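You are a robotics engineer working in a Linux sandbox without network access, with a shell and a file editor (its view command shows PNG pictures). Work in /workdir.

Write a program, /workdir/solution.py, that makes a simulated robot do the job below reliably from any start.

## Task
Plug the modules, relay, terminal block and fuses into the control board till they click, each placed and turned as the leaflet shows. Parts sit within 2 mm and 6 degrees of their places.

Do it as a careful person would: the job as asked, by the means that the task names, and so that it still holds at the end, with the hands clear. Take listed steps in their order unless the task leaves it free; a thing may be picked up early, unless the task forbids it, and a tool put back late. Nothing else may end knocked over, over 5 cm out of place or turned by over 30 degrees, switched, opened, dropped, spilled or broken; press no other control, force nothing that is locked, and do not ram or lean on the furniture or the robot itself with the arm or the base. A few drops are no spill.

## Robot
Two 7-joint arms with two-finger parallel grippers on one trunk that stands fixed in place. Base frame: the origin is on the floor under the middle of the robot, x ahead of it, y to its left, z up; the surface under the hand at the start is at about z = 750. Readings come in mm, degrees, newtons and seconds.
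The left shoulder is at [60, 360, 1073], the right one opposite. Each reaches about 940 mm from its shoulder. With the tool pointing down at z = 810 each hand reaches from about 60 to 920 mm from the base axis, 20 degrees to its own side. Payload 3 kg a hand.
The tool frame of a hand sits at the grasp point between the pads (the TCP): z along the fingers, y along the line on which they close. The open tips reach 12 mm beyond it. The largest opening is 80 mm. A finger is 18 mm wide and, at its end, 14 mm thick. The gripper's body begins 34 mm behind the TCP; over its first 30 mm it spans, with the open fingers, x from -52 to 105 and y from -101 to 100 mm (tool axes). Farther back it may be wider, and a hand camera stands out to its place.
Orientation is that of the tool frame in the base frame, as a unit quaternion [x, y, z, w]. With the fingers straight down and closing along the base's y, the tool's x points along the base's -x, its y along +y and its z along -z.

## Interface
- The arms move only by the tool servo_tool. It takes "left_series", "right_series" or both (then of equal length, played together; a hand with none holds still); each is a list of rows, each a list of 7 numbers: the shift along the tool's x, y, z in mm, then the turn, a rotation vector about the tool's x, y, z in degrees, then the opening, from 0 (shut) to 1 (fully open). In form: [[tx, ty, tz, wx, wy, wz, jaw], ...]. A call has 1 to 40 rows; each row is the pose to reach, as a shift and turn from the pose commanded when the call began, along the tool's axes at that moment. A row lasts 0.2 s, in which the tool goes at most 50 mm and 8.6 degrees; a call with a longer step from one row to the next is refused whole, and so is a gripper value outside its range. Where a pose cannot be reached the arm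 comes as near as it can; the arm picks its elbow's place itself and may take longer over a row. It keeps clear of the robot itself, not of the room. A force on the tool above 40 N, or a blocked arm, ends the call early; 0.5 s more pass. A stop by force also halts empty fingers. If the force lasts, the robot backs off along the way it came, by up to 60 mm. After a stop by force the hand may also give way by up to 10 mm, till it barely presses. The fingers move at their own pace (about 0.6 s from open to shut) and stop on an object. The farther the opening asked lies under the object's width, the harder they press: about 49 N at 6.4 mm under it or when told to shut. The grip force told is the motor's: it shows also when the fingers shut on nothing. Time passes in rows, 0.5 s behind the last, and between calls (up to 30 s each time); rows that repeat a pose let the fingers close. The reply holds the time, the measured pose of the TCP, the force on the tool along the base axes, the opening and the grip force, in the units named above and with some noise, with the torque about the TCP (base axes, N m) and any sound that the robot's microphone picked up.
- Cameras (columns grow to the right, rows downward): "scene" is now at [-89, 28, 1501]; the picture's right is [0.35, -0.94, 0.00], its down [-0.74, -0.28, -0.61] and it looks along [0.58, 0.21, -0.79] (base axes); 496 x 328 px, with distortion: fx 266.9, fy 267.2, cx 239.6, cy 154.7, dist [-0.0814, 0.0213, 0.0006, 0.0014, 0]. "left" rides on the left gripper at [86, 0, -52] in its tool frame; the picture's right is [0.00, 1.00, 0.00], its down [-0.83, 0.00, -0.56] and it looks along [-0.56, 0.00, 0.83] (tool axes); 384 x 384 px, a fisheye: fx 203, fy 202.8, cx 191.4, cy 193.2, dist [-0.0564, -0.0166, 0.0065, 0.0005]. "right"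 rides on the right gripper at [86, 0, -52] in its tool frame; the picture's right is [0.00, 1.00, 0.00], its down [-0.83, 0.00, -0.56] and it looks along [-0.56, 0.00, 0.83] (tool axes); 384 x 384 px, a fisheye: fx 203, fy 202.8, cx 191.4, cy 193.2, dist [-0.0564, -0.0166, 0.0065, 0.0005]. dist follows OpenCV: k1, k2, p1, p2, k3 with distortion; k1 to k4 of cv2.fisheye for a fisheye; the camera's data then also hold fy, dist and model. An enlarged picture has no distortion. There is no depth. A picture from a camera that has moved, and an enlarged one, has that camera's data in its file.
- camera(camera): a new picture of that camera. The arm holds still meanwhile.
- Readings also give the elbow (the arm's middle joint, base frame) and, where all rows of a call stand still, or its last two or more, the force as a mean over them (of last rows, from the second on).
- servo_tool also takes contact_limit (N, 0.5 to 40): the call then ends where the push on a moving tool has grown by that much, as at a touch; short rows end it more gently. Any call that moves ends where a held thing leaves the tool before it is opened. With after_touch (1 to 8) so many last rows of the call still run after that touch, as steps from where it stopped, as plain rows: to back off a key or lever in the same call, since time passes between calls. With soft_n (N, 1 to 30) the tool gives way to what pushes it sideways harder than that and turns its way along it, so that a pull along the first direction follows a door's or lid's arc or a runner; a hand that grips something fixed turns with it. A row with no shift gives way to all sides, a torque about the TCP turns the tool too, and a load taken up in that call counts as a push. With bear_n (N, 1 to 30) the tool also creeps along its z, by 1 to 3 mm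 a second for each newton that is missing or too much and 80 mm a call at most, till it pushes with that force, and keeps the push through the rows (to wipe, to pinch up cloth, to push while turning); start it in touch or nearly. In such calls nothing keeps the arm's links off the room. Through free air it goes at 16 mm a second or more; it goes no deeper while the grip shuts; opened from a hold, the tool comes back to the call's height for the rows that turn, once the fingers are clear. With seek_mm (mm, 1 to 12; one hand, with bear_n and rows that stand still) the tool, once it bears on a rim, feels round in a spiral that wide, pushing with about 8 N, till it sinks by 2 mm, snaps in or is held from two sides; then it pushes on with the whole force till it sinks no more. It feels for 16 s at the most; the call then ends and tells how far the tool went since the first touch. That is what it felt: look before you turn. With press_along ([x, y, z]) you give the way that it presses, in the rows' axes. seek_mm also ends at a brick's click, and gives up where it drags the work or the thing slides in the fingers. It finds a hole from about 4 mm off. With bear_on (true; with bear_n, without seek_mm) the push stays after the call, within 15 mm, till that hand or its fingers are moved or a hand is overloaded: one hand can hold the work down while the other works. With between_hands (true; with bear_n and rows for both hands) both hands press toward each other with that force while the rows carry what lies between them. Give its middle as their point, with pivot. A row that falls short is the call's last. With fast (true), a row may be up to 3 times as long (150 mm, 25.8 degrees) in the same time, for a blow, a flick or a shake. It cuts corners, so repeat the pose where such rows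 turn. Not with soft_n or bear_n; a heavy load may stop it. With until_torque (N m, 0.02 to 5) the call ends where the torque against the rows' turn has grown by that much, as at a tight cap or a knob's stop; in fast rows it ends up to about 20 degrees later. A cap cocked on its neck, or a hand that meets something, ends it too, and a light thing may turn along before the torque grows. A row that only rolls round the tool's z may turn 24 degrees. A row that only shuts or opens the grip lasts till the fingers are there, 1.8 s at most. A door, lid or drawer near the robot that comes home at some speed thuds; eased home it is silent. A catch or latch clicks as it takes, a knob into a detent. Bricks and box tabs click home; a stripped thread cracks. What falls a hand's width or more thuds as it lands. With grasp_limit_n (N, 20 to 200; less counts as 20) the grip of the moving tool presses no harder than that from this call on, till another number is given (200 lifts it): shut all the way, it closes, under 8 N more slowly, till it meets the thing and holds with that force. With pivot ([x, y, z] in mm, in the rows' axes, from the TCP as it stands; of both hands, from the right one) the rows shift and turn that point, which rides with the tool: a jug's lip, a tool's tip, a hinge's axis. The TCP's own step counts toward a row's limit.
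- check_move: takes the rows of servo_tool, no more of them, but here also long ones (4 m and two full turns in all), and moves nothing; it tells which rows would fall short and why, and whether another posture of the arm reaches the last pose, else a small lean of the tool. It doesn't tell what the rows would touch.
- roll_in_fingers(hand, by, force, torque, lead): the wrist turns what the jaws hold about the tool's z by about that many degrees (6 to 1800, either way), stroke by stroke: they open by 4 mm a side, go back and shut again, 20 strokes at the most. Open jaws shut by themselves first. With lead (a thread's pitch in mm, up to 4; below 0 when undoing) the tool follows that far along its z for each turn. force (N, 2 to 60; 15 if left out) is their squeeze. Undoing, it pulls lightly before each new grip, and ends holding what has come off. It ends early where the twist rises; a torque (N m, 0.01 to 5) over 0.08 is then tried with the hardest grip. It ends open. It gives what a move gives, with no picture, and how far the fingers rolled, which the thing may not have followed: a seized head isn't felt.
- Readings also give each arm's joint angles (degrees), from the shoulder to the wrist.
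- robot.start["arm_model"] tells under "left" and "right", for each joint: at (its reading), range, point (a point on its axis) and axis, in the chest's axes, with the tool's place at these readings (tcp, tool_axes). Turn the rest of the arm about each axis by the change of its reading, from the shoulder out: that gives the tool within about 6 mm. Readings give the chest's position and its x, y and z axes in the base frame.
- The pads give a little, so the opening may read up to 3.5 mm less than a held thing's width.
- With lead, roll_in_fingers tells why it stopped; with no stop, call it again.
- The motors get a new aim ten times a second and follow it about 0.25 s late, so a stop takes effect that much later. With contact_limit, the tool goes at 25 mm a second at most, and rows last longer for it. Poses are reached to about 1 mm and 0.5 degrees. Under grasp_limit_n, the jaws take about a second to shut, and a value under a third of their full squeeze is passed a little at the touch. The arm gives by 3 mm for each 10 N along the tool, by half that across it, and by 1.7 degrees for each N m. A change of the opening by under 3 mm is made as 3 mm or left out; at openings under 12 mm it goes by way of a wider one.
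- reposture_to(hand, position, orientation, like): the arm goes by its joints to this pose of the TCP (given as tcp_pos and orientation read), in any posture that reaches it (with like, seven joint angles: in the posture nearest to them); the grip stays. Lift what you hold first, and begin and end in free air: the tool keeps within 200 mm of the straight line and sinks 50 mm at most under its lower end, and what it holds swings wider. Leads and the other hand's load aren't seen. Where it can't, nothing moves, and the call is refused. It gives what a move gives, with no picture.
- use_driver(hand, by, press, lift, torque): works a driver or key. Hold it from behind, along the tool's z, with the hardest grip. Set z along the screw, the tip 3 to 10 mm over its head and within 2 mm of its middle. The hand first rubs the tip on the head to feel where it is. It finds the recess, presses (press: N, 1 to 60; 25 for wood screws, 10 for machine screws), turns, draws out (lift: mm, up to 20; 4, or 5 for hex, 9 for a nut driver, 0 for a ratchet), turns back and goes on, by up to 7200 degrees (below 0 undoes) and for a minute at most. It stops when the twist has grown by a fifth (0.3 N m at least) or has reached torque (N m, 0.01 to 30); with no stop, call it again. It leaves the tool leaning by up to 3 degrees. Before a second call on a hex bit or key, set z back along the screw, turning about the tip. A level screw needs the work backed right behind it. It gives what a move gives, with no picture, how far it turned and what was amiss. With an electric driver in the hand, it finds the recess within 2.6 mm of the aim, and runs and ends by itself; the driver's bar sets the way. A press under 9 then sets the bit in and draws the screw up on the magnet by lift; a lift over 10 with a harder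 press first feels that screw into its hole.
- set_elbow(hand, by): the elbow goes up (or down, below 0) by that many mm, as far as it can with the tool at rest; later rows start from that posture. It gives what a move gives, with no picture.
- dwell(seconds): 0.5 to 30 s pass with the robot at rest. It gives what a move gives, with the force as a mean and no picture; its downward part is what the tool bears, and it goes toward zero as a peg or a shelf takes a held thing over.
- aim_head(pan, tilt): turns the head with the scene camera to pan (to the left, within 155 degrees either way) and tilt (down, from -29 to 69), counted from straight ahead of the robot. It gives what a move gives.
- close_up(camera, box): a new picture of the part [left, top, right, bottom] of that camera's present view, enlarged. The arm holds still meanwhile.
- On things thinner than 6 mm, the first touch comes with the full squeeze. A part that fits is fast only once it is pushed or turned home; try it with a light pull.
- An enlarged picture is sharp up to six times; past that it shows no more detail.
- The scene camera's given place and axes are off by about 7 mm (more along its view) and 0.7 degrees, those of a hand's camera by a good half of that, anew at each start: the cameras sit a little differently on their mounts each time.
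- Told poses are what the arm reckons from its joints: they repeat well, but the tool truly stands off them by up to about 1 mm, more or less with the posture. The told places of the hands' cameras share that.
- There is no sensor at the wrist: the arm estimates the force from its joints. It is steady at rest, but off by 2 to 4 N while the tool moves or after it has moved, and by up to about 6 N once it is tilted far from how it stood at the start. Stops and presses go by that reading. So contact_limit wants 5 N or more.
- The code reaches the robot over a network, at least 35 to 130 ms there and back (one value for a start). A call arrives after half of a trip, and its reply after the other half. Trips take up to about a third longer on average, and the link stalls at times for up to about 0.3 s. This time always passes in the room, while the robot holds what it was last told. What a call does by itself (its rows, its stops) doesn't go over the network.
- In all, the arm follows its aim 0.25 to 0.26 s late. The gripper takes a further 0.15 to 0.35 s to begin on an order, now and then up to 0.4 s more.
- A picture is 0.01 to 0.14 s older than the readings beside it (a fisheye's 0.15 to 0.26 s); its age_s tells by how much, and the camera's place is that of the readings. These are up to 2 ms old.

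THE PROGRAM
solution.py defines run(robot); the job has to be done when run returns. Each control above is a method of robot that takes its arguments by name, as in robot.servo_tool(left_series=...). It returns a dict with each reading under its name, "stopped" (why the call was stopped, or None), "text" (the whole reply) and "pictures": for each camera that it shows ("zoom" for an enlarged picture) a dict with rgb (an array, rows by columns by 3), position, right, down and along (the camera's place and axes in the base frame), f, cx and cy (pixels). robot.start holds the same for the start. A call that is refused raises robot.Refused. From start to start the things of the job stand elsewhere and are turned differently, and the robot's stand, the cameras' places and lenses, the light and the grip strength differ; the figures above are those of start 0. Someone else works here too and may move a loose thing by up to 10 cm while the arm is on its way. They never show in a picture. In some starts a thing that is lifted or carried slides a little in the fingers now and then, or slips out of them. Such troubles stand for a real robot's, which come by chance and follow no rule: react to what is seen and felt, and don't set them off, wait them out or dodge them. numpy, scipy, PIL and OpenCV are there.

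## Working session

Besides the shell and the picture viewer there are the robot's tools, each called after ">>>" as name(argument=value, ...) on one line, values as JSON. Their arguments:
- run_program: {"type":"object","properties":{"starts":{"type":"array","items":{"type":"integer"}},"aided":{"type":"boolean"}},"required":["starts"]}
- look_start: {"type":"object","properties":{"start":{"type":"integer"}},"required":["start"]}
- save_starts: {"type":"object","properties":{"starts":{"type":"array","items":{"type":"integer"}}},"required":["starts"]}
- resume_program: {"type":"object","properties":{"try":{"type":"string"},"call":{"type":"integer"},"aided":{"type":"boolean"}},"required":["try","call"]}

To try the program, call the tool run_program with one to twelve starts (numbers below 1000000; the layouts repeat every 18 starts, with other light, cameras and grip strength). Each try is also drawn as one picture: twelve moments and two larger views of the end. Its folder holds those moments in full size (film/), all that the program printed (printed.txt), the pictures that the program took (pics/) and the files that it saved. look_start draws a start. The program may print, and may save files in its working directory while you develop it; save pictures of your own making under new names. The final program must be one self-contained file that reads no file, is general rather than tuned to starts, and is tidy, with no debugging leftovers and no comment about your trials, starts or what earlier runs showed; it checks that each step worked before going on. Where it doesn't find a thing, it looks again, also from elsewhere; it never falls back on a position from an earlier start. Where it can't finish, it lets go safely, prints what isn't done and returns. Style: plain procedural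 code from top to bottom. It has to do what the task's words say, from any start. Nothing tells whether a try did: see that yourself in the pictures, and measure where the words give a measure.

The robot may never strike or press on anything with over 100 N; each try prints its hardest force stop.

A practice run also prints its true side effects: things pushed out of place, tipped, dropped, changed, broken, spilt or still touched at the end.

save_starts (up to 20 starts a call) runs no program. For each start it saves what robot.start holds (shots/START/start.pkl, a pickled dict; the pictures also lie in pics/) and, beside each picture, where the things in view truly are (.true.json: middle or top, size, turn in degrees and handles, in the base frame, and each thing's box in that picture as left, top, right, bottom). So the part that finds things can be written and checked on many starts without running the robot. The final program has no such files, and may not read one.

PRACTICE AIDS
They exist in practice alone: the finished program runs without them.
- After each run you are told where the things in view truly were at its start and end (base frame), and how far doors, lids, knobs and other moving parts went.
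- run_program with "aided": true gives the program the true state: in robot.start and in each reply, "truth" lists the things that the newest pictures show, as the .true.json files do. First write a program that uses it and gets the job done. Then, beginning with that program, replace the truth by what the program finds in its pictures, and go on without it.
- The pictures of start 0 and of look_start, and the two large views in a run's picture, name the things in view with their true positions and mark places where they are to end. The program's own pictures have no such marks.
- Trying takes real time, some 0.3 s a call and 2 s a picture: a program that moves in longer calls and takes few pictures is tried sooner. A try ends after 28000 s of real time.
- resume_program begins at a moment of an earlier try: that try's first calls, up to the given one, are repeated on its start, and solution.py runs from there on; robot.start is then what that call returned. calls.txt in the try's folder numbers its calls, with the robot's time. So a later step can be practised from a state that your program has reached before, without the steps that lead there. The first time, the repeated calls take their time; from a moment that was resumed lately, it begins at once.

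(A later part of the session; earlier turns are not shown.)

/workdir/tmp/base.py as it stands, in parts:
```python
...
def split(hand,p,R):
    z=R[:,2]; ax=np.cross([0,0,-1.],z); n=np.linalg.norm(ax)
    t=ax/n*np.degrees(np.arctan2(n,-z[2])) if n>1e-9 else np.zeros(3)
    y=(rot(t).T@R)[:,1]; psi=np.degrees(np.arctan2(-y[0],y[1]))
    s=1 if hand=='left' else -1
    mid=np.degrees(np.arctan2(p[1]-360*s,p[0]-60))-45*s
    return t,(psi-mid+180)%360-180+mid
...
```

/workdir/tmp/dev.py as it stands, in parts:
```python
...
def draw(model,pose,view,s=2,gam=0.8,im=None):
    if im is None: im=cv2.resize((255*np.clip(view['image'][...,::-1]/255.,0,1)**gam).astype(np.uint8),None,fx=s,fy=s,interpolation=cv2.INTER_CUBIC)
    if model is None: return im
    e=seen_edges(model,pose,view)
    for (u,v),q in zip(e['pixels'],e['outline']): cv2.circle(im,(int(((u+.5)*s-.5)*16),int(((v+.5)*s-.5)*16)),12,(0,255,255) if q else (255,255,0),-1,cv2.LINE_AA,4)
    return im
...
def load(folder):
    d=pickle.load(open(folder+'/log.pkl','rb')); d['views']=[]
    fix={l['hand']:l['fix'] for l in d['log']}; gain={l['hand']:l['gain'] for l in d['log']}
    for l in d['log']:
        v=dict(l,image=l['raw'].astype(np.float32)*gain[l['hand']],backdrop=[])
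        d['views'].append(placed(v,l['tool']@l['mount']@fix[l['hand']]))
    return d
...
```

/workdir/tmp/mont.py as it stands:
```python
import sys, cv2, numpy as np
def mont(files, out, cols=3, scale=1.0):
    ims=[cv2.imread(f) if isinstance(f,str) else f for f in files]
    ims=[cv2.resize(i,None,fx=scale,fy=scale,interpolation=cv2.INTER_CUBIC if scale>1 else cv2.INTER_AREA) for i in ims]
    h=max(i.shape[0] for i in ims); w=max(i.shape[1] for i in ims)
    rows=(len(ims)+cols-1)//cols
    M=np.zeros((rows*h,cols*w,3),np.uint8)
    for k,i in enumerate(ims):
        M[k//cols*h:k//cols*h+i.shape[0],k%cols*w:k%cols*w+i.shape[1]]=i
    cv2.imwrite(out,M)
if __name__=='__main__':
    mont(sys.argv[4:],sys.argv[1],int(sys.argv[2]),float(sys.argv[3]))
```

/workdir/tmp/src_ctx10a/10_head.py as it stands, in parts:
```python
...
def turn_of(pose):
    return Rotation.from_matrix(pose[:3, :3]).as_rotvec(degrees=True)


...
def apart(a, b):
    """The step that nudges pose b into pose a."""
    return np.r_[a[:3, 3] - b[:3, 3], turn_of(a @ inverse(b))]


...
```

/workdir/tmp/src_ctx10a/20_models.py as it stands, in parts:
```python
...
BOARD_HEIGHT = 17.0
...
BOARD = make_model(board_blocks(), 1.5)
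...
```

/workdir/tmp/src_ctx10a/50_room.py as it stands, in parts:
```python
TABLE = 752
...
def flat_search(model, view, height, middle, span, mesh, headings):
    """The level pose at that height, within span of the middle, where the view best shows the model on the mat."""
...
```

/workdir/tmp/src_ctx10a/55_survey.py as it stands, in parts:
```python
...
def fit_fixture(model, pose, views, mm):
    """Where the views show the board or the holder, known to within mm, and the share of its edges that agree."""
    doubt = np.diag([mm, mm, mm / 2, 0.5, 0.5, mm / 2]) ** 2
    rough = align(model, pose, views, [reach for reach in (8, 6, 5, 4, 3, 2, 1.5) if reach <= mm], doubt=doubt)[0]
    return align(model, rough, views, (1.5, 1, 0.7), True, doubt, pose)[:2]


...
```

>>> run_program(starts=[36,37,38,39,40,41,42,44,45,47,50,51])

```text
start 36: the program ran to its end; ended at 918 s after 583 calls; force stops 4, the hardest at 43 N; side effects: none; picture: runs/034_start36/film.png
truly, at the start (base frame, mm): purple driver module middle [532.0, 489.0, 759.0], turned 51.0 degrees; purple driver module middle [444.0, 463.0, 759.0], turned -137.0 degrees; purple driver module middle [339.0, 137.0, 759.0], turned 132.0 degrees; green driver module middle [384.0, 377.0, 759.0], turned 56.0 degrees; processor module middle [348.0, 195.0, 760.0], turned 10.0 degrees; red blade fuse middle [401.0, 147.0, 754.0], turned 13.0 degrees; blue blade fuse middle [542.0, 162.0, 759.0], turned -171.0 degrees; orange relay middle [334.0, 270.0, 760.0], turned 79.0 degrees; terminal block middle [556.0, 218.0, 762.0], turned -66.0 degrees; glue bottle cap middle [470.0, -120.0, 901.0], turned -90.0 degrees; glue bottle middle [470.0, -120.0, 821.0], turned -90.0 degrees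; parts holder middle [496.0, 133.0, 759.0], turned -96.0 degrees
truly, at the end (base frame, mm): purple driver module middle [527.0, 311.0, 783.0], turned -90.0 degrees; purple driver module middle [527.0, 349.0, 783.0], turned -90.0 degrees; purple driver module middle [527.0, 387.0, 783.0], turned -90.0 degrees; green driver module middle [527.0, 273.0, 783.0], turned -90.0 degrees; processor module middle [475.0, 377.0, 780.0], turned -90.0 degrees; red blade fuse middle [491.0, 311.0, 781.0], turned -91.0 degrees; blue blade fuse middle [461.0, 311.0, 781.0], turned -89.0 degrees; orange relay middle [491.0, 272.0, 783.0], turned -90.0 degrees; terminal block middle [459.0, 272.0, 781.0], turned -90.0 degrees; glue bottle cap middle [470.0, -120.0, 901.0], turned -90.0 degrees; glue bottle middle [470.0, -120.0, 821.0], turned -90.0 degrees
All parts are plugged in.
plugged 9 cpu 149

start 37: the program ran to its end; ended at 1080 s after 704 calls; force stops 3, the hardest at 49 N; side effects: none; picture: runs/034_start37/film.png
truly, at the start (base frame, mm): purple driver module middle [601.0, 395.0, 759.0], turned -22.0 degrees; purple driver module middle [519.0, 494.0, 759.0], turned 93.0 degrees; purple driver module middle [527.0, 37.0, 759.0], turned -86.0 degrees; green driver module middle [776.0, 72.0, 759.0], turned -172.0 degrees; processor module middle [535.0, 160.0, 760.0], turned 92.0 degrees; red blade fuse middle [547.0, 395.0, 754.0], turned 175.0 degrees; blue blade fuse middle [711.0, 176.0, 760.0], turned -154.0 degrees; orange relay middle [578.0, 79.0, 760.0], turned 167.0 degrees; terminal block middle [588.0, 271.0, 758.0], turned -119.0 degrees; glue bottle cap middle [670.0, -170.0, 901.0], turned -90.0 degrees;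 glue bottle middle [670.0, -170.0, 821.0], turned -90.0 degrees; parts holder middle [687.0, 90.0, 759.0], turned -90.0 degrees
truly, at the end (base frame, mm): purple driver module middle [727.0, 299.0, 784.0], turned -90.0 degrees; purple driver module middle [727.0, 261.0, 783.0], turned -90.0 degrees; purple driver module middle [727.0, 337.0, 783.0], turned -90.0 degrees; green driver module middle [727.0, 223.0, 783.0], turned -90.0 degrees; processor module middle [675.0, 327.0, 780.0], turned -90.0 degrees; red blade fuse middle [691.0, 261.0, 781.0], turned -90.0 degrees; blue blade fuse middle [661.0, 261.0, 781.0], turned -91.0 degrees; orange relay middle [691.0, 222.0, 783.0], turned -90.0 degrees; terminal block middle [659.0, 222.0, 781.0], turned -90.0 degrees; glue bottle cap middle [670.0, -170.0, 901.0], turned -90.0 degrees; glue bottle middle [670.0, -170.0, 821.0], turned -90.0 degrees
All parts are plugged in.
plugged 9 cpu 162

start 38: the program ran to its end; ended at 667 s after 450 calls; force stops 3, the hardest at 51 N; side effects: none; picture: runs/034_start38/film.png
truly, at the start (base frame, mm): purple driver module middle [572.0, 405.0, 759.0], turned 178.0 degrees; purple driver module middle [603.0, 249.0, 759.0], turned -54.0 degrees; purple driver module middle [619.0, 353.0, 759.0], turned -163.0 degrees; green driver module middle [587.0, 175.0, 759.0], turned -42.0 degrees; processor module middle [610.0, 101.0, 760.0], turned -118.0 degrees; red blade fuse middle [566.0, 337.0, 754.0], turned 7.0 degrees; blue blade fuse middle [632.0, 197.0, 762.0], turned -60.0 degrees; orange relay middle [543.0, 258.0, 760.0], turned 27.0 degrees; terminal block middle [733.0, 51.0, 763.0], turned -150.0 degrees; glue bottle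 cap middle [670.0, -170.0, 901.0], turned -90.0 degrees; glue bottle middle [670.0, -170.0, 821.0], turned -90.0 degrees; parts holder middle [750.0, 86.0, 759.0], turned -109.0 degrees
truly, at the end (base frame, mm): purple driver module middle [572.0, 405.0, 759.0], turned 178.0 degrees; purple driver module middle [727.0, 337.0, 783.0], turned -90.0 degrees; purple driver module middle [581.0, 120.0, 759.0], turned -72.0 degrees; green driver module middle [587.0, 175.0, 759.0], turned -42.0 degrees; processor module middle [675.0, 327.0, 780.0], turned -90.0 degrees; red blade fuse middle [566.0, 337.0, 754.0], turned 7.0 degrees; blue blade fuse middle [632.0, 197.0, 762.0], turned -60.0 degrees; orange relay middle [543.0, 258.0, 760.0], turned 27.0 degrees; terminal block middle [733.0, 51.0, 763.0], turned -150.0 degrees; glue bottle cap middle [670.0, -170.0, 901.0], turned -90.0 degrees; glue bottle middle [670.0, -170.0, 821.0], turned -90.0 degrees
Not plugged in: purple driver, purple driver, purple driver, green driver, relay, terminal block, red fuse, blue fuse
plugged 1 cpu 151

start 39: the program ran to its end; ended at 1023 s after 604 calls; force stops 1, the hardest at 40 N; side effects: none; picture: runs/034_start39/film.png
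truly, at the start (base frame, mm): purple driver module middle [429.0, 479.0, 759.0], turned -101.0 degrees; purple driver module middle [424.0, 308.0, 759.0], turned 2.0 degrees; purple driver module middle [675.0, 403.0, 759.0], turned -100.0 degrees; green driver module middle [672.0, 320.0, 759.0], turned 19.0 degrees; processor module middle [447.0, 212.0, 760.0], turned -2.0 degrees; red blade fuse middle [481.0, 260.0, 754.0], turned -58.0 degrees; orange relay middle [517.0, 234.0, 760.0], turned 170.0 degrees; terminal block middle [468.0, 385.0, 758.0], turned -43.0 degrees; glue bottle cap middle [570.0, -20.0, 901.0], turned -90.0 degrees; glue bottle middle [570.0, -20.0, 821.0], turned -90.0 degrees; parts holder middle [587.0, 240.0, 759.0], turned -90.0 degrees
truly, at the end (base frame, mm): purple driver module middle [627.0, 449.0, 783.0], turned -90.0 degrees; purple driver module middle [627.0, 487.0, 783.0], turned -89.0 degrees; purple driver module middle [627.0, 411.0, 783.0], turned -90.0 degrees; green driver module middle [627.0, 373.0, 783.0], turned -90.0 degrees; processor module middle [575.0, 477.0, 781.0], turned -90.0 degrees; red blade fuse middle [591.0, 411.0, 781.0], turned -91.0 degrees; blue blade fuse middle [561.0, 411.0, 781.0], turned -91.0 degrees; orange relay middle [591.0, 372.0, 783.0], turned -90.0 degrees; terminal block middle [559.0, 372.0, 781.0], turned -90.0 degrees; glue bottle cap middle [570.0, -20.0, 901.0], turned -90.0 degrees; glue bottle middle [570.0, -20.0, 821.0], turned -90.0 degrees
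All parts are plugged in.
plugged 9 cpu 132

start 40: the program ran to its end; ended at 855 s after 544 calls; force stops 0; side effects: none; picture: runs/034_start40/film.png
truly, at the start (base frame, mm): purple driver module middle [407.0, 190.0, 759.0], turned 77.0 degrees; purple driver module middle [589.0, 450.0, 759.0], turned -172.0 degrees; purple driver module middle [385.0, 91.0, 759.0], turned -105.0 degrees; green driver module middle [445.0, 97.0, 759.0], turned -104.0 degrees; processor module middle [457.0, 380.0, 760.0], turned 47.0 degrees; red blade fuse middle [386.0, 249.0, 754.0], turned 48.0 degrees; blue blade fuse middle [403.0, 306.0, 754.0], turned -74.0 degrees; orange relay middle [448.0, 147.0, 760.0], turned -88.0 degrees; terminal block middle [624.0, 142.0, 758.0], turned 30.0 degrees; glue bottle cap middle [520.0, -120.0, 901.0], turned -90.0 degrees; glue bottle middle [520.0, -120.0, 821.0], turned -90.0 degrees; parts holder middle [537.0, 140.0, 759.0], turned -90.0 degrees
truly, at the end (base frame, mm): purple driver module middle [577.0, 349.0, 783.0], turned -90.0 degrees; purple driver module middle [577.0, 311.0, 783.0], turned -90.0 degrees; purple driver module middle [577.0, 387.0, 783.0], turned -90.0 degrees; green driver module middle [577.0, 273.0, 783.0], turned -90.0 degrees; processor module middle [525.0, 377.0, 780.0], turned -89.0 degrees; red blade fuse middle [541.0, 311.0, 781.0], turned -91.0 degrees; blue blade fuse middle [511.0, 311.0, 781.0], turned -91.0 degrees; orange relay middle [541.0, 272.0, 783.0], turned -90.0 degrees; terminal block middle [509.0, 272.0, 781.0], turned -90.0 degrees; glue bottle cap middle [520.0, -120.0, 901.0], turned -90.0 degrees; glue bottle middle [520.0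, -120.0, 821.0], turned -90.0 degrees
All parts are plugged in.
plugged 9 cpu 113

start 41: the program ran to its end; ended at 1170 s after 735 calls; force stops 3, the hardest at 49 N; side effects: none; picture: runs/034_start41/film.png
truly, at the start (base frame, mm): purple driver module middle [654.0, 403.0, 759.0], turned 106.0 degrees; purple driver module middle [533.0, 135.0, 759.0], turned -86.0 degrees; purple driver module middle [509.0, 259.0, 759.0], turned 73.0 degrees; green driver module middle [564.0, 438.0, 759.0], turned 54.0 degrees; processor module middle [534.0, 75.0, 760.0], turned 67.0 degrees; red blade fuse middle [555.0, 387.0, 754.0], turned -63.0 degrees; orange relay middle [743.0, 66.0, 760.0], turned 90.0 degrees; terminal block middle [717.0, 118.0, 758.0], turned 59.0 degrees; glue bottle cap middle [620.0, -170.0, 901.0], turned -90.0 degrees; glue bottle middle [620.0, -170.0, 821.0], turned -90.0 degrees; parts holder middle [637.0, 90.0, 759.0], turned -90.0 degrees
truly, at the end (base frame, mm): purple driver module middle [677.0, 261.0, 783.0], turned -90.0 degrees; purple driver module middle [677.0, 337.0, 783.0], turned -90.0 degrees; purple driver module middle [677.0, 299.0, 783.0], turned -90.0 degrees; green driver module middle [677.0, 223.0, 783.0], turned -90.0 degrees; processor module middle [625.0, 327.0, 781.0], turned -90.0 degrees; red blade fuse middle [641.0, 261.0, 782.0], turned -90.0 degrees; blue blade fuse middle [611.0, 261.0, 781.0], turned -91.0 degrees; orange relay middle [641.0, 222.0, 783.0], turned -90.0 degrees; terminal block middle [609.0, 222.0, 781.0], turned -90.0 degrees; glue bottle cap middle [620.0, -170.0, 901.0], turned -90.0 degrees; glue bottle middle [620.0, -170.0, 821.0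], turned -90.0 degrees
All parts are plugged in.
plugged 9 cpu 159

start 42: the program ran to its end; ended at 989 s after 803 calls; force stops 1, the hardest at 40 N; side effects: mb driver z on the floor; picture: runs/034_start42/film.png
truly, at the start (base frame, mm): purple driver module middle [549.0, 501.0, 759.0], turned -104.0 degrees; purple driver module middle [402.0, 142.0, 759.0], turned -32.0 degrees; purple driver module middle [470.0, 350.0, 759.0], turned 70.0 degrees; green driver module middle [399.0, 67.0, 759.0], turned 1.0 degrees; processor module middle [446.0, 228.0, 760.0], turned 69.0 degrees; red blade fuse middle [584.0, 158.0, 759.0], turned 120.0 degrees; blue blade fuse middle [457.0, 500.0, 754.0], turned 25.0 degrees; orange relay middle [596.0, 218.0, 760.0], turned -77.0 degrees; terminal block middle [390.0, 318.0, 758.0], turned 89.0 degrees; glue bottle cap middle [520.0, -120.0, 901.0], turned -90.0 degrees; glue bottle middle [520.0, -120.0, 821.0], turned -90.0 degrees; parts holder middle [540.0, 130.0, 759.0], turned -90.0 degrees; control board leaflet middle [782.0, 290.0, 885.0], turned -84.0 degrees; desk lamp middle [901.0, -150.0, 978.0], turned -60.0 degrees
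truly, at the end (base frame, mm): purple driver module middle [577.0, 349.0, 783.0], turned -90.0 degrees; purple driver module middle [577.0, 387.0, 783.0], turned -90.0 degrees; green driver module middle [399.0, 67.0, 759.0], turned 1.0 degrees; processor module middle [525.0, 377.0, 781.0], turned -90.0 degrees; red blade fuse middle [584.0, 158.0, 759.0], turned 120.0 degrees; blue blade fuse middle [457.0, 500.0, 754.0], turned 25.0 degrees; orange relay middle [596.0, 218.0, 760.0], turned -77.0 degrees; terminal block middle [390.0, 318.0, 758.0], turned 89.0 degrees; glue bottle cap middle [520.0, -120.0, 901.0], turned -90.0 degrees; glue bottle middle [520.0, -120.0, 821.0], turned -90.0 degrees
Not plugged in: purple driver, green driver, relay, terminal block, red fuse, blue fuse
plugged 3 cpu 459

start 44: the program ran to its end; ended at 1031 s after 673 calls; force stops 1, the hardest at 49 N; side effects: none; picture: runs/034_start44/film.png
truly, at the start (base frame, mm): purple driver module middle [415.0, 300.0, 759.0], turned -116.0 degrees; purple driver module middle [337.0, 272.0, 759.0], turned -76.0 degrees; purple driver module middle [451.0, 462.0, 759.0], turned -59.0 degrees; green driver module middle [351.0, 196.0, 759.0], turned -43.0 degrees; processor module middle [346.0, 105.0, 760.0], turned 151.0 degrees; red blade fuse middle [397.0, 82.0, 754.0], turned 119.0 degrees; blue blade fuse middle [454.0, 211.0, 754.0], turned 97.0 degrees; orange relay middle [392.0, 360.0, 760.0], turned -81.0 degrees; terminal block middle [482.0, 149.0, 763.0], turned -46.0 degrees; glue bottle cap middle [470.0, -120.0, 901.0], turned -90.0 degrees; parts holder middle [492.0, 136.0, 759.0], turned -95.0 degrees; glue bottle middle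 [470.0, -120.0, 821.0], turned -90.0 degrees; control board leaflet middle [701.0, 288.0, 885.0], turned -90.0 degrees
truly, at the end (base frame, mm): purple driver module middle [527.0, 349.0, 783.0], turned -91.0 degrees; purple driver module middle [527.0, 387.0, 783.0], turned -90.0 degrees; purple driver module middle [527.0, 311.0, 783.0], turned -90.0 degrees; green driver module middle [527.0, 273.0, 783.0], turned -91.0 degrees; processor module middle [475.0, 377.0, 780.0], turned -90.0 degrees; red blade fuse middle [491.0, 311.0, 781.0], turned -90.0 degrees; blue blade fuse middle [461.0, 311.0, 781.0], turned -90.0 degrees; orange relay middle [491.0, 272.0, 783.0], turned -90.0 degrees; terminal block middle [459.0, 272.0, 781.0], turned -90.0 degrees; glue bottle cap middle [470.0, -120.0, 901.0], turned -90.0 degrees; glue bottle middle [470.0, -120.0, 821.0], turned -90.0 degrees
All parts are plugged in.
plugged 9 cpu 152

start 45: the program ran to its end; ended at 1006 s after 648 calls; force stops 2, the hardest at 49 N; side effects: none; picture: runs/034_start45/film.png
truly, at the start (base frame, mm): purple driver module middle [451.0, 204.0, 759.0], turned 30.0 degrees; purple driver module middle [446.0, 400.0, 759.0], turned -1.0 degrees; purple driver module middle [625.0, 269.0, 759.0], turned -139.0 degrees; green driver module middle [453.0, 280.0, 759.0], turned -10.0 degrees; processor module middle [470.0, 458.0, 760.0], turned -86.0 degrees; red blade fuse middle [391.0, 190.0, 754.0], turned 85.0 degrees; blue blade fuse middle [461.0, 510.0, 754.0], turned -94.0 degrees; orange relay middle [629.0, 105.0, 760.0], turned -96.0 degrees; terminal block middle [577.0, 203.0, 758.0], turned 65.0 degrees; glue bottle cap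 middle [520.0, -120.0, 901.0], turned -90.0 degrees; glue bottle middle [520.0, -120.0, 821.0], turned -90.0 degrees; parts holder middle [537.0, 140.0, 759.0], turned -90.0 degrees; control board leaflet middle [780.0, 345.0, 885.0], turned -83.0 degrees
truly, at the end (base frame, mm): purple driver module middle [577.0, 387.0, 783.0], turned -89.0 degrees; purple driver module middle [577.0, 311.0, 783.0], turned -90.0 degrees; purple driver module middle [577.0, 349.0, 783.0], turned -90.0 degrees; green driver module middle [577.0, 273.0, 783.0], turned -91.0 degrees; processor module middle [525.0, 377.0, 780.0], turned -91.0 degrees; red blade fuse middle [541.0, 311.0, 781.0], turned -90.0 degrees; blue blade fuse middle [511.0, 311.0, 781.0], turned -91.0 degrees; orange relay middle [541.0, 272.0, 783.0], turned -90.0 degrees; terminal block middle [509.0, 272.0, 781.0], turned -90.0 degrees; glue bottle cap middle [520.0, -120.0, 901.0], turned -90.0 degrees; glue bottle middle [520.0, -120.0, 821.0], turned -90.0 degrees
All parts are plugged in.
plugged 9 cpu 152

start 47: the program ran to its end; ended at 1224 s after 747 calls; force stops 0; side effects: none; picture: runs/034_start47/film.png
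truly, at the start (base frame, mm): purple driver module middle [604.0, 498.0, 759.0], turned 137.0 degrees; purple driver module middle [433.0, 339.0, 759.0], turned 171.0 degrees; purple driver module middle [522.0, 371.0, 759.0], turned -117.0 degrees; green driver module middle [433.0, 96.0, 759.0], turned -133.0 degrees; processor module middle [480.0, 301.0, 760.0], turned 80.0 degrees; red blade fuse middle [475.0, 34.0, 754.0], turned -166.0 degrees; blue blade fuse middle [642.0, 182.0, 763.0], turned 74.0 degrees; orange relay middle [463.0, 164.0, 760.0], turned 17.0 degrees; terminal block middle [453.0, 242.0, 758.0], turned -115.0 degrees; glue bottle cap middle [570.0, -170.0, 901.0], turned -90.0 degrees; glue bottle middle [570.0, -170.0, 821.0], turned -90.0 degrees; parts holder middle [587.0, 90.0, 759.0], turned -90.0 degrees; control board leaflet middle [806.0, 264.0, 885.0], turned -97.0 degrees
truly, at the end (base frame, mm): purple driver module middle [627.0, 261.0, 783.0], turned -90.0 degrees; purple driver module middle [627.0, 337.0, 783.0], turned -89.0 degrees; purple driver module middle [627.0, 299.0, 783.0], turned -90.0 degrees; green driver module middle [627.0, 223.0, 783.0], turned -90.0 degrees; processor module middle [575.0, 327.0, 780.0], turned -91.0 degrees; red blade fuse middle [591.0, 261.0, 781.0], turned -90.0 degrees; blue blade fuse middle [561.0, 261.0, 781.0], turned -90.0 degrees; orange relay middle [591.0, 222.0, 783.0], turned -90.0 degrees; terminal block middle [559.0, 222.0, 781.0], turned -90.0 degrees; glue bottle cap middle [570.0, -170.0, 901.0], turned -90.0 degrees; glue bottle middle [570.0, -170.0, 821.0], turned -90.0 degrees
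All parts are plugged in.
plugged 9 cpu 230

start 50: the program ran to its end; ended at 10 s after 11 calls; force stops 0; side effects: none; picture: runs/034_start50/film.png
truly, at the start (base frame, mm): purple driver module middle [678.0, 517.0, 759.0], turned -109.0 degrees; purple driver module middle [561.0, 249.0, 759.0], turned 21.0 degrees; purple driver module middle [531.0, 515.0, 759.0], turned -122.0 degrees; green driver module middle [570.0, 378.0, 759.0], turned -157.0 degrees; processor module middle [522.0, 110.0, 760.0], turned 132.0 degrees; red blade fuse middle [485.0, 67.0, 754.0], turned -91.0 degrees; orange relay middle [728.0, 138.0, 760.0], turned 122.0 degrees; terminal block middle [509.0, 282.0, 758.0], turned -137.0 degrees; glue bottle cap middle [620.0, -120.0, 901.0], turned -90.0 degrees; parts holder middle [637.0, 140.0, 759.0], turned -90.0 degrees; glue bottle middle [620.0, -120.0, 821.0], turned -90.0 degrees
truly, at the end (base frame, mm): purple driver module middle [678.0, 517.0, 759.0], turned -109.0 degrees; purple driver module middle [561.0, 249.0, 759.0], turned 21.0 degrees; purple driver module middle [531.0, 515.0, 759.0], turned -122.0 degrees; green driver module middle [570.0, 378.0, 759.0], turned -157.0 degrees; processor module middle [522.0, 110.0, 760.0], turned 132.0 degrees; red blade fuse middle [485.0, 67.0, 754.0], turned -91.0 degrees; blue blade fuse middle [733.0, 206.0, 754.0], turned -53.0 degrees; orange relay middle [728.0, 138.0, 760.0], turned 122.0 degrees; terminal block middle [509.0, 282.0, 758.0], turned -137.0 degrees; control board leaflet middle [877.0, 335.0, 885.0], turned -91.0 degrees; parts holder middle [637.0, 140.0, 759.0], turned -90.0 degrees; glue bottle cap middle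 [620.0, -120.0, 901.0], turned -90.0 degrees; glue bottle middle [620.0, -120.0, 821.0], turned -90.0 degrees
The board was not found, or the cameras could not be checked.
Not plugged in: processor, purple driver, purple driver, purple driver, green driver, relay, terminal block, red fuse, blue fuse
plugged 0 cpu 2

start 51: the program ran to its end; ended at 1243 s after 828 calls; force stops 6, the hardest at 54 N; side effects: none; picture: runs/034_start51/film.png
truly, at the start (base frame, mm): purple driver module middle [372.0, 372.0, 759.0], turned -7.0 degrees; purple driver module middle [332.0, 275.0, 759.0], turned 137.0 degrees; purple driver module middle [447.0, 548.0, 759.0], turned -108.0 degrees; green driver module middle [364.0, 466.0, 759.0], turned -51.0 degrees; processor module middle [321.0, 204.0, 760.0], turned 78.0 degrees; red blade fuse middle [494.0, 159.0, 753.0], turned 88.0 degrees; blue blade fuse middle [463.0, 157.0, 753.0], turned -151.0 degrees; orange relay middle [287.0, 323.0, 760.0], turned -101.0 degrees; terminal block middle [309.0, 372.0, 758.0], turned 0.0 degrees; glue bottle cap middle [420.0, -20.0, 901.0], turned -90.0 degrees; glue bottle middle [420.0, -20.0, 821.0], turned -90.0 degrees; desk lamp middle [801.0, -50.0, 978.0], turned -60.0 degrees; control board leaflet middle [656.0, 424.0, 885.0], turned -99.0 degrees; parts holder middle [437.0, 240.0, 759.0], turned -90.0 degrees
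truly, at the end (base frame, mm): purple driver module middle [477.0, 449.0, 783.0], turned -90.0 degrees; purple driver module middle [477.0, 487.0, 783.0], turned -90.0 degrees; purple driver module middle [477.0, 411.0, 783.0], turned -90.0 degrees; green driver module middle [477.0, 373.0, 783.0], turned -90.0 degrees; processor module middle [425.0, 477.0, 780.0], turned -90.0 degrees; blue blade fuse middle [411.0, 411.0, 781.0], turned -90.0 degrees; orange relay middle [441.0, 372.0, 783.0], turned -91.0 degrees; terminal block middle [409.0, 372.0, 781.0], turned -90.0 degrees; glue bottle cap middle [420.0, -20.0, 901.0], turned -90.0 degrees; glue bottle middle [420.0, -20.0, 821.0], turned -90.0 degrees
All parts are plugged in.
plugged 9 cpu 241
```

```bash
cd /workdir; cut -c1-150 runs/034_start50/said.txt; cut -c1-170 runs/034_start50/calls.txt | head -20; ls runs/034_start50/pics | head -30; echo; awk '/===== purple/{c++} c>=1' runs/034_start38/said.txt | cut -c1-130 | head -90
```

```text
board cost 1.4
1 0.0 s camera
2 2.7 s reposture_to
3 5.0 s reposture_to
4 5.0 s close_up
5 5.1 s close_up
6 7.2 s reposture_to
7 7.3 s close_up
8 8.3 s reposture_to
9 8.3 s close_up
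10 10.2 s reposture_to
11 10.3 s close_up
000_left.json
000_left.png
000_right.json
000_right.png
000_scene.json
000_scene.png
001_left.json
001_left.png
004_zoom.json
004_zoom.png
006_zoom.json
006_zoom.png
008_zoom.json
008_zoom.png
010_zoom.json
010_zoom.png
013_zoom.json
013_zoom.png

===== purple driver 105
plan left move [0.,0.,0.,-55.] 20.3 [30.5,-93.7,8.2]
locate [0.2,-0.,-0.5,-0.6,0.3,-0.] m2.1 a0.72 low 0.3 tilt 100
locate [0.2,-0.2,-0.3,0.,0.,0.] m2.2 a0.74 low -0.1 tilt 100
down [0.,0.3,0.2,-0.2,-0.2,0.] low stop
gap 20.0 20.5
set down [162.8,-112.9,12.5] 20.0 False
locate [1.2,0.1,0.3,0.1,-0.2,-1.1] m2.2 a0.71 low 0.1 tilt 100
===== purple driver 137
plan right give [-0.4,0.3,0.,-56.1] 20.3 [160.5,-113.4,7.6]
locate [-1.2,-0.4,-0.5,-0.7,0.5,-0.4] m2.1 a0.71 low -0.5 tilt 100
locate [0.1,0.1,-0.1,0.5,-0.7,0.7] m2.0 a0.65 low -0.5 tilt 100
down [-0.3,0.4,0.2,0.,0.1,0.2]  None
gap 20.0 20.3
plan left plug [-54.9,0.,0.,-0.] 11.2 [88.8,-110.,81.6]
locate [0.4,0.2,-0.1,-0.4,-0.,0.6] m2.2 a0.64 low 69.9 tilt 55
locate [0.1,-0.3,-0.3,0.,0.7,-0.7] m2.2 a0.70 low 69.5 tilt 55
down [-0.3,0.,-0.2,-0.2,-0.2,0.]  None
gap 10.5 11.2
offered off [0.5,-0.1,-0.3,-0.4,0.7,-0.1]
held [-0.,0.1,0.2,0.2,0.2,0.2] a0.64 0
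board [-0.7,0.6,0.1,-0.3,0.2,-0.1] 0.98
felt [0.1,-0.3,5.,-0.,0.2,-0.2]
sought [0.7,0.,2.7,-0.3,0.5,0.3] True [0.6, 0.1, -2.3]
press [-3.,-0.2,6.2] [-0.,0.,2.7] False None
press [-6.2,0.,11.9] [-0.,0.,2.7] False None
press [-1.,1.,13.8] [-0.1,-0.1,2.5] False None
press [3.,-0.9,13.6] [-0.2,-0.1,-0.1] True None
press [0.2,-0.8,19.4] [-0.2,-0.1,-0.1] True None
press [-1.7,-0.6,23.2] [-0.1,-0.1,-0.1] True None
seek [0.6,-0.2,-0.1,-0.,0.3,0.3] True
locate [0.,0.1,1.,0.1,0.4,0.2] m2.5 a0.71 low 20.8 tilt 1
touch 0.8
press [-3.9,-0.5,7.1] [0.,0.,-0.1] False None
press [-3.2,0.,10.] [-0.1,0.,-0.1] False None
press [-2.7,0.4,14.7] [-0.2,0.,-0.1] False None
press [-4.6,0.5,18.5] [-0.2,0.,-0.2] False None
press [-1.3,1.3,22.3] [-0.2,0.,-0.2] False None
press [-3.2,1.5,26.2] [-0.2,0.,-0.2] False None
press [-2.5,0.1,30.7] [-0.3,0.,-0.2] False None
press [-5.3,2.5,10.9] [1.2,0.2,0.] False stop
locate [0.2,-0.,-0.3,-0.,-0.1,-0.] m2.5 a0.71 low 20.5 tilt 1
touch 0.8
press [-1.8,-0.4,8.5] [-0.1,0.,-0.1] False None
press [-5.3,1.4,14.5] [0.,0.,-0.1] False None
press [-3.8,0.2,17.2] [-0.1,0.,-0.1] False None
press [-3.7,0.5,22.] [-0.1,0.,-0.2] False None
press [-3.2,1.1,26.3] [-0.2,0.,-0.2] False None
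press [-1.7,-0.2,29.3] [-0.2,0.,-0.3] False None
press [-1.6,0.3,34.] [-0.2,0.,-0.3] False None
press [-1.9,0.6,7.3] [0.5,0.2,-0.1] False stop
locate [0.2,0.1,0.1,-0.,0.4,-0.2] m2.5 a0.72 low 20.5 tilt 1
touch 0.8
press [-2.3,0.4,8.7] [0.,0.,-0.1] False None
press [-5.3,0.8,14.6] [0.,0.,-0.1] False None
press [-5.3,1.2,19.3] [0.,0.,-0.2] False None
press [-0.2,0.,20.9] [-0.1,0.,-0.2] False None
press [-0.2,0.6,25.6] [-0.1,0.,-0.2] False None
press [-1.5,-1.,29.3] [-0.1,0.,-0.3] False None
press [-1.4,-0.5,34.1] [-0.2,0.,-0.3] False None
press [-1.7,-0.5,3.6] [0.8,-0.1,0.1] False stop
locate [-0.2,-0.1,0.8,0.,-0.1,0.] m2.5 a0.74 low 21.3 tilt 1
NOT SEATED
===== purple driver 272
plan left move [-3.9,12.4,0.,-162.6] 20.3 [-75.6,-77.8,3.9]
locate [-1.1,-4.5,3.1,-0.6,-0.3,0.2] m-1.0 a0.42 low -0.5 tilt 99
survey 2 ['te', 're', 'pu', 'pu', 'pu', 'bl', 'gr', 're']
===== purple driver 290
plan left move [0.,0.,0.,17.2] 20.3 [-73.4,-78.5,6.7]
locate [-0.5,-0.8,-0.3,-0.9,-0.1,-0.6] m2.4 a0.68 low -1.0 tilt 100
locate [0.1,0.2,-0.,-0.2,0.2,-0.2] m2.3 a0.68 low -1.0 tilt 99
down [0.3,0.2,1.,0.,-0.1,0.1] low stop
gap 20.0 20.5
set down [161.4,-117.3,12.5] 20.0 False
locate [0.2,0.2,0.1,0.6,0.,0.6] m2.4 a0.71 low -0.9 tilt 99
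===== purple driver 343
plan right give [-0.4,0.4,0.,197.2] 20.3 [160.5,-114.6,6.5]
locate [-0.4,-0.,0.8,0.2,0.2,0.3] m0.1 a0.46 low -0.1 tilt 99
locate [0.1,0.2,-0.3,0.2,0.2,-0.3] m0.4 a0.44 low -0.4 tilt 99
down [0.5,0.,-0.3,-0.1,0.1,-0.]  None
gap 20.0 20.3
not offered
set down [151.6,-111.5,13.7] 20.0 False
locate [-0.,0.2,0.,0.4,-0.5,0.4] m1.3 a0.60 low -0.1 tilt 100
===== purple driver 380
plan right give [-0.2,0.5,0.,242.5] 20.3 [159.7,-115.9,7.3]
locate [-0.1,-0.1,0.2,0.1,0.1,0.] m1.4 a0.56 low 0.1 tilt 100
locate [0.4,0.,-0.2,-0.3,-0.1,-0.2] m1.1 a0.58 low -0.1 tilt 99
down [0.3,0.4,-0.4,0.2,0.,0.1]  None
gap 20.0 20.3
```

```bash
cd /workdir; cat tmp/v1.py tmp/c.py tmp/w.py; sed -n 1,60p tmp/dev.py
```

```text
exec(open('/workdir/tmp/dev.py').read())
# v1.py RUN step  -> list ; v1.py RUN i j k ... -> montage
V=pickle.load(open(sys.argv[1]+'/log.pkl','rb'))['log']
if len(sys.argv)==3:
    print(' '.join('%d%s%.0f'%(i,v['hand'][0],v['gap']) for i,v in enumerate(V) if (v['tag'] or '').startswith(sys.argv[2]) and 'dist' not in v)[:900])
else:
    ims=[]
    for i in map(int,sys.argv[2:]):
        im=draw(None,None,dict(image=V[i]['raw']*V[i]['gain']),1); im=cv2.resize(im,(384,384)); cv2.putText(im,str(i),(5,20),0,.6,(0,255,255)); ims.append(im)
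    mont(ims,'/workdir/tmp/a.png',4)
import pickle,sys,re
# c.py RUN regex before after : calls round those whose text matches
d=pickle.load(open('/workdir/runs/%s/log.pkl'%sys.argv[1],'rb')); T=d['txt']
b,a=int(sys.argv[3]),int(sys.argv[4]); n=0
for i,t in enumerate(T):
    if re.search(sys.argv[2],t[3]):
        h='left' if '(left hand)' in t[3] else 'right' if '(right hand)' in t[3] else 'left'
        print('--',t[0],h)
        for u in T[max(i-b,0):i+a+1]:
            g=lambda k:([l.split(': ',1)[1] for l in u[3].split('\n') if l.startswith(k)]+[''])[0].replace(' ','')
            st=([l for l in u[3].split('\n') if l.startswith('stopped')]+[''])[0]
            st=re.sub(r'.*?hand\): ','',st).replace('the force on the tool ','')[:28]
            print(' ',u[1][:5],{k[:4]:v for k,v in u[2].items() if k in('contact_limit','bear_n','grasp_limit_n')} or '',g('clock'),g(h+'_tcp'),g(h+'_wrist'),g(h+'_finger'),g(h+'_gripper'),st,g('heard'))
        n+=1
        if n>=(int(sys.argv[5]) if len(sys.argv)>5 else 1): break
import pickle,re,sys
# w.py RUN hand t0 t1 : calls between two clock readings
d=pickle.load(open('/workdir/runs/%s/log.pkl'%sys.argv[1],'rb')); T=d['txt']; h=sys.argv[2]
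for i,u in enumerate(T):
    g=lambda k:([l.split(': ',1)[1] for l in u[3].split('\n') if l.startswith(k)]+[''])[0].replace(' ','')
    try: c=float(g('clock'))
    except: continue
    if float(sys.argv[3])<=c<=float(sys.argv[4]):
        st=([l for l in u[3].split('\n') if l.startswith('stopped')]+[''])[0]
        st=re.sub(r'.*?hand\): ','',st).replace('the force on the tool ','')[:40]
        print(u[1][:5],''.join('%s%s'%(k[0],v) for k,v in u[2].items() if k in('contact_limit','bear_n','grasp_limit_n')),g('clock'),g(h+'_tcp'),g(h+'_wrist'),g(h+'_finger'),g(h+'_gripper'),st,g('heard'))
import glob,pickle,sys,os
os.environ['OMP_NUM_THREADS']='1';os.environ['OPENBLAS_NUM_THREADS']='1'
sys.path.insert(0,'/workdir/tmp')
for _f in sorted(glob.glob('/workdir/src/[0-9]*.py')): exec(compile(open(_f).read(),_f,'exec'))
from mont import mont
np.set_printoptions(precision=2,suppress=True,linewidth=170)
def oldview(l,he=np.zeros(6),wb=(1,1,1)):
    p=l['pic']; cam=np.eye(4); cam[:3,:3]=Rotation.from_matrix(np.c_[p['right'],p['down'],p['along']]).as_matrix(); cam[:3,3]=p['position']
    tool=np.eye(4); tool[:3,:3]=l['pose'][1]; tool[:3,3]=l['pose'][0]
    v=dict(image=p['rgb'].astype(np.float32)*np.array(wb,np.float32),f=p['f'],centre=np.array([p['cx'],p['cy']]),screens=[(tool,*hand_boxes(l.get('gap',80),3))],told=cam,tool=tool,backdrop=[])
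    return placed(v,cam@frame(he[3:],he[:3]))
def draw(model,pose,view,s=2,gam=0.8,im=None):
    if im is None: im=cv2.resize((255*np.clip(view['image'][...,::-1]/255.,0,1)**gam).astype(np.uint8),None,fx=s,fy=s,interpolation=cv2.INTER_CUBIC)
    if model is None: return im
    e=seen_edges(model,pose,view)
    for (u,v),q in zip(e['pixels'],e['outline']): cv2.circle(im,(int(((u+.5)*s-.5)*16),int(((v+.5)*s-.5)*16)),12,(0,255,255) if q else (255,255,0),-1,cv2.LINE_AA,4)
    return im
def fit_dims(blocks,p,free,items,spacing,reaches,sharp=True,prior=1.0,verbose=True):
    """items: list of [pose, [views]]; each item's pose is free"""
    p=dict(p); p0=dict(p)
    for reach in reaches:
        m=make_model(blocks(p),spacing); D=[]
        for k in free:
            d=None
            for e in (1e-4,-1e-4):
                m2=make_model(blocks(dict(p,**{k:p[k]+e})),spacing)
                if m2['points'].shape==m['points'].shape: d=(m2['points']-m['points'])/e; break
            D.append(d if d is not None else np.zeros_like(m['points']))
        D=np.array(D); A=[];b=[];W=[]
        for n,(pose,views) in enumerate(items):
            for v in views:
                e,off,w,r=edge_offsets(m,pose,v,reach,sharp)
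                J=np.zeros((len(off),len(free)+6*len(items))); J[:,len(free)+6*n:len(free)+6*n+6]=e['slope']
                J[:,:len(free)]=np.einsum('knj,nj->nk',D[:,e['pick']]@pose[:3,:3].T,e['slope'][:,:3])
                A.append(J/r);b.append(off/r);W.append(w)
        A=np.concatenate(A);b=np.concatenate(b);W=np.concatenate(W); x=np.zeros(A.shape[1])
        lam=np.r_[np.full(len(free),1/prior**2),np.full(6*len(items),1/25)]
        x0=np.r_[[p0[k]-p[k] for k in free],np.zeros(6*len(items))]
        for width in(1,.6,.4,.3,.25):
            t=W/(1+((b-A@x)/width)**2)**2
            x=np.linalg.solve(A.T*t@A+np.diag(lam),A.T@(t*b)+lam*x0)
        for k,d in zip(free,x): p[k]+=d
        for n,it in enumerate(items): it[0]=nudged(it[0],x[len(free)+6*n:len(free)+6*n+6])
        if verbose: print(reach,'agree %.2f'%((W>.2)&(abs(b-A@x)<.5)).mean(),end='; ')
    print({k:round(float(v),2) for k,v in p.items()})
    return p

def load(folder):
    d=pickle.load(open(folder+'/log.pkl','rb')); d['views']=[]
    fix={l['hand']:l['fix'] for l in d['log']}; gain={l['hand']:l['gain'] for l in d['log']}
    for l in d['log']:
        v=dict(l,image=l['raw'].astype(np.float32)*gain[l['hand']],backdrop=[])
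        d['views'].append(placed(v,l['tool']@l['mount']@fix[l['hand']]))
    return d
def tagged(d,start): return [v for v in d['views'] if (v['tag'] or '').startswith(start)]

def data(s): return load('/workdir/runs/%s_start%d'%('014' if s<9 else '015',s))
NAMES={'processor':'processor module','purple driver':'purple driver module','green driver':'green driver module','relay':'orange relay','terminal block':'terminal block','red fuse':'red blade fuse','blue fuse':'blue blade fuse'}
SHORT={v:k for k,v in NAMES.items()}
```

```bash
cd /workdir; python3 tmp/mont.py tmp/a.png 3 1 runs/034_start50/pics/{001_left,004_zoom,006_zoom,008_zoom,010_zoom,013_zoom}.png 2>&1 | tail -2; cat > tmp/q1.py <<'E'
import glob,re,collections,numpy as np
R=collections.defaultdict(list);T=collections.defaultdict(list)
for f in sorted(glob.glob('runs/03[24]_*/said.txt')):
    L=open(f).read().split('\n');name=None
    for i,l in enumerate(L):
        if l.startswith('====='): name=l.split()[-2]
        if l.startswith('seek') and l.endswith('True') and L[i+1].startswith('locate'):
            z=float(L[i+1].split(',')[2]); R[name].append(z)
            if L[i+2].startswith('touch'):
                j=i+3
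                while L[j].startswith('press'): j+=1
                T[name].append((f[5:16],z,L[i+2][6:],j-i-3,L[j-1].split()[2:4],L[j].split(',')[2] if L[j].startswith('locate') else L[j]))
for k,v in R.items(): print(k,len(v),np.percentile(v,[0,10,50,90,100]).round(1))
for k,v in T.items():
    for t in v: print(k,*t)
E
python3 tmp/q1.py
```

```text
processor 19 [0.6 0.7 0.9 1.7 2.4]
driver 79 [-0.4  0.1  0.5  1.   2. ]
relay 18 [-0.9 -0.8 -0.4  0.   0.3]
block 19 [0.1 0.2 0.6 0.9 2. ]
fuse 36 [-1.8 -1.  -0.4  0.2  0.5]
processor 032_start20 1.5 0.0 7 ['[-0.1,0.1,-0.2]', 'False'] -0.6
processor 032_start29 2.4 0.7 6 ['[-0.1,-0.2,-1.2]', 'False'] -0.8
processor 032_start31 1.7 0.6 6 ['[0.1,-0.3,-0.8]', 'False'] -0.5
processor 034_start37 1.1 -0.5 7 ['[0.,-0.1,-0.1]', 'False'] 0.7
processor 034_start40 1.7 0.7 6 ['[-0.2,-0.1,-1.4]', 'False'] -0.5
processor 034_start44 1.4 0.2 6 ['[-0.1,0.1,-0.5]', 'False'] 0.1
processor 034_start45 1.3 0.0 6 ['[-0.1,0.,-0.2]', 'False'] 0.7
processor 034_start51 1.4 -0.0 6 ['[0.1,-0.1,-0.4]', 'False'] -0.3
driver 032_start22 1.5 2.1 6 ['[0.9,0.1,-1.2]', 'False'] -0.8
driver 032_start28 1.1 2.0 7 ['[0.6,1.2,-1.2]', 'False'] -0.4
driver 032_start32 1.9 2.6 7 ['[0.6,0.7,-0.7]', 'False'] -0.1
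driver 032_start43 1.5 2.1 7 ['[0.8,0.6,-1.3]', 'False'] -1.4
driver 034_start37 1.0 1.1 8 ['[1.3,0.7,-0.1]', 'False'] 0.2
driver 034_start38 1.0 0.8 8 ['[1.2,0.2,0.]', 'False'] -0.3
driver 034_start44 1.2 1.5 6 ['[0.9,-0.1,-0.9]', 'False'] -0.4
driver 034_start45 1.2 1.4 6 ['[1.2,-0.3,-0.4]', 'False'] -0.1
driver 034_start51 2.0 2.1 7 ['[0.9,0.5,-1.1]', 'False'] -1.
block 032_start28 2.0 1.1 6 ['[0.6,0.2,0.]', 'False'] -1.2
block 034_start37 1.0 0.9 7 ['[0.6,-1.1,0.]', 'False'] 0.2
```

View /workdir/tmp/a.png

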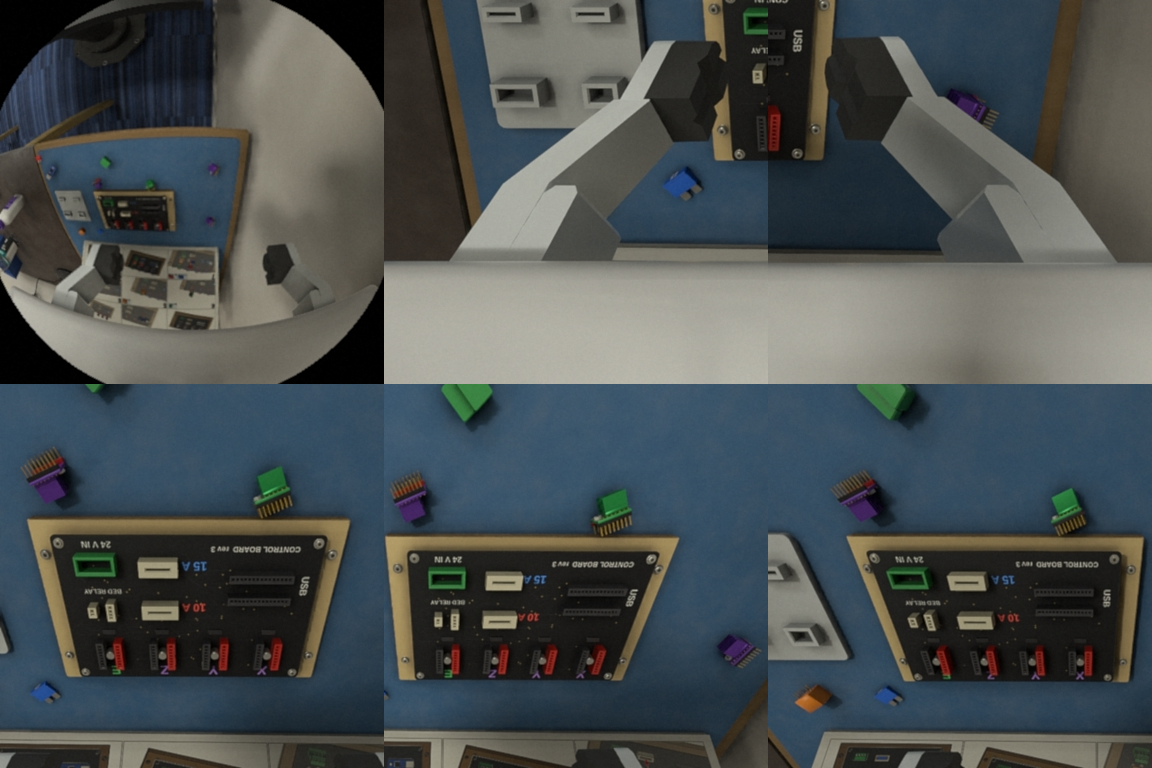

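```bash
cd /workdir; cat > tmp/q2.py <<'E'
exec(open('/workdir/tmp/dev.py').read())
d=load('runs/034_start50'); V=d['views']; b=d['site']['board']
print(b[:3,3],turn_of(b),[ (v['hand'],'dist' in v) for v in V], V[-1]['gain'], apart(V[-1]['fix'],np.eye(4)))
ims=[]
for v in V[-3:]:
    p,a=fit_fixture(BOARD,b,[v],10); print(apart(p,b),a)
    q,c=flat_search(BOARD,v,TABLE+BOARD_HEIGHT,b[:3,3],140,2,range(int(turn_of(b)[2])-10,int(turn_of(b)[2])+11,2))
    p2,a=fit_fixture(BOARD,q,[v],10); print('  flat',apart(q,b),round(c,2),apart(p2,b),a)
    ims+= [draw(BOARD,b,v,1),draw(BOARD,p,v,1),draw(BOARD,p2,v,1)]
mont(ims,'tmp/a.png',3)
E
python3 tmp/q2.py
```

```text
[634.3 331.8 769. ] [ -0.  -0. -90.] [('left', True), ('left', False), ('left', False), ('left', False), ('left', False), ('left', False)] [1.4  1.33 1.31] [-1.53  1.58 -1.61 -0.5  -0.02  0.07]
[-0.08 -2.37 -1.09 -0.09  0.03 -0.32] 0.41421568627450983
  flat [12. -4.  0.  0.  0.  0.] 0.95 [11.95 -2.56 -1.17  0.04  0.26 -0.34] 0.924119241192412
[ 0.18 -2.48 -0.46 -0.05 -0.13 -0.45] 0.46205170975813176
  flat [12. -2.  0.  0.  0.  0.] 0.96 [12.39 -2.56 -0.75  0.05  0.28 -0.35] 0.9495412844036697
[-0.34 -3.3  -0.73  0.16 -0.09 -0.27] 0.4076797385620915
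  flat [12. -4.  0.  0.  0.  0.] 1.08 [11.83 -3.46 -1.    0.1   0.21 -0.36] 0.879746835443038
```

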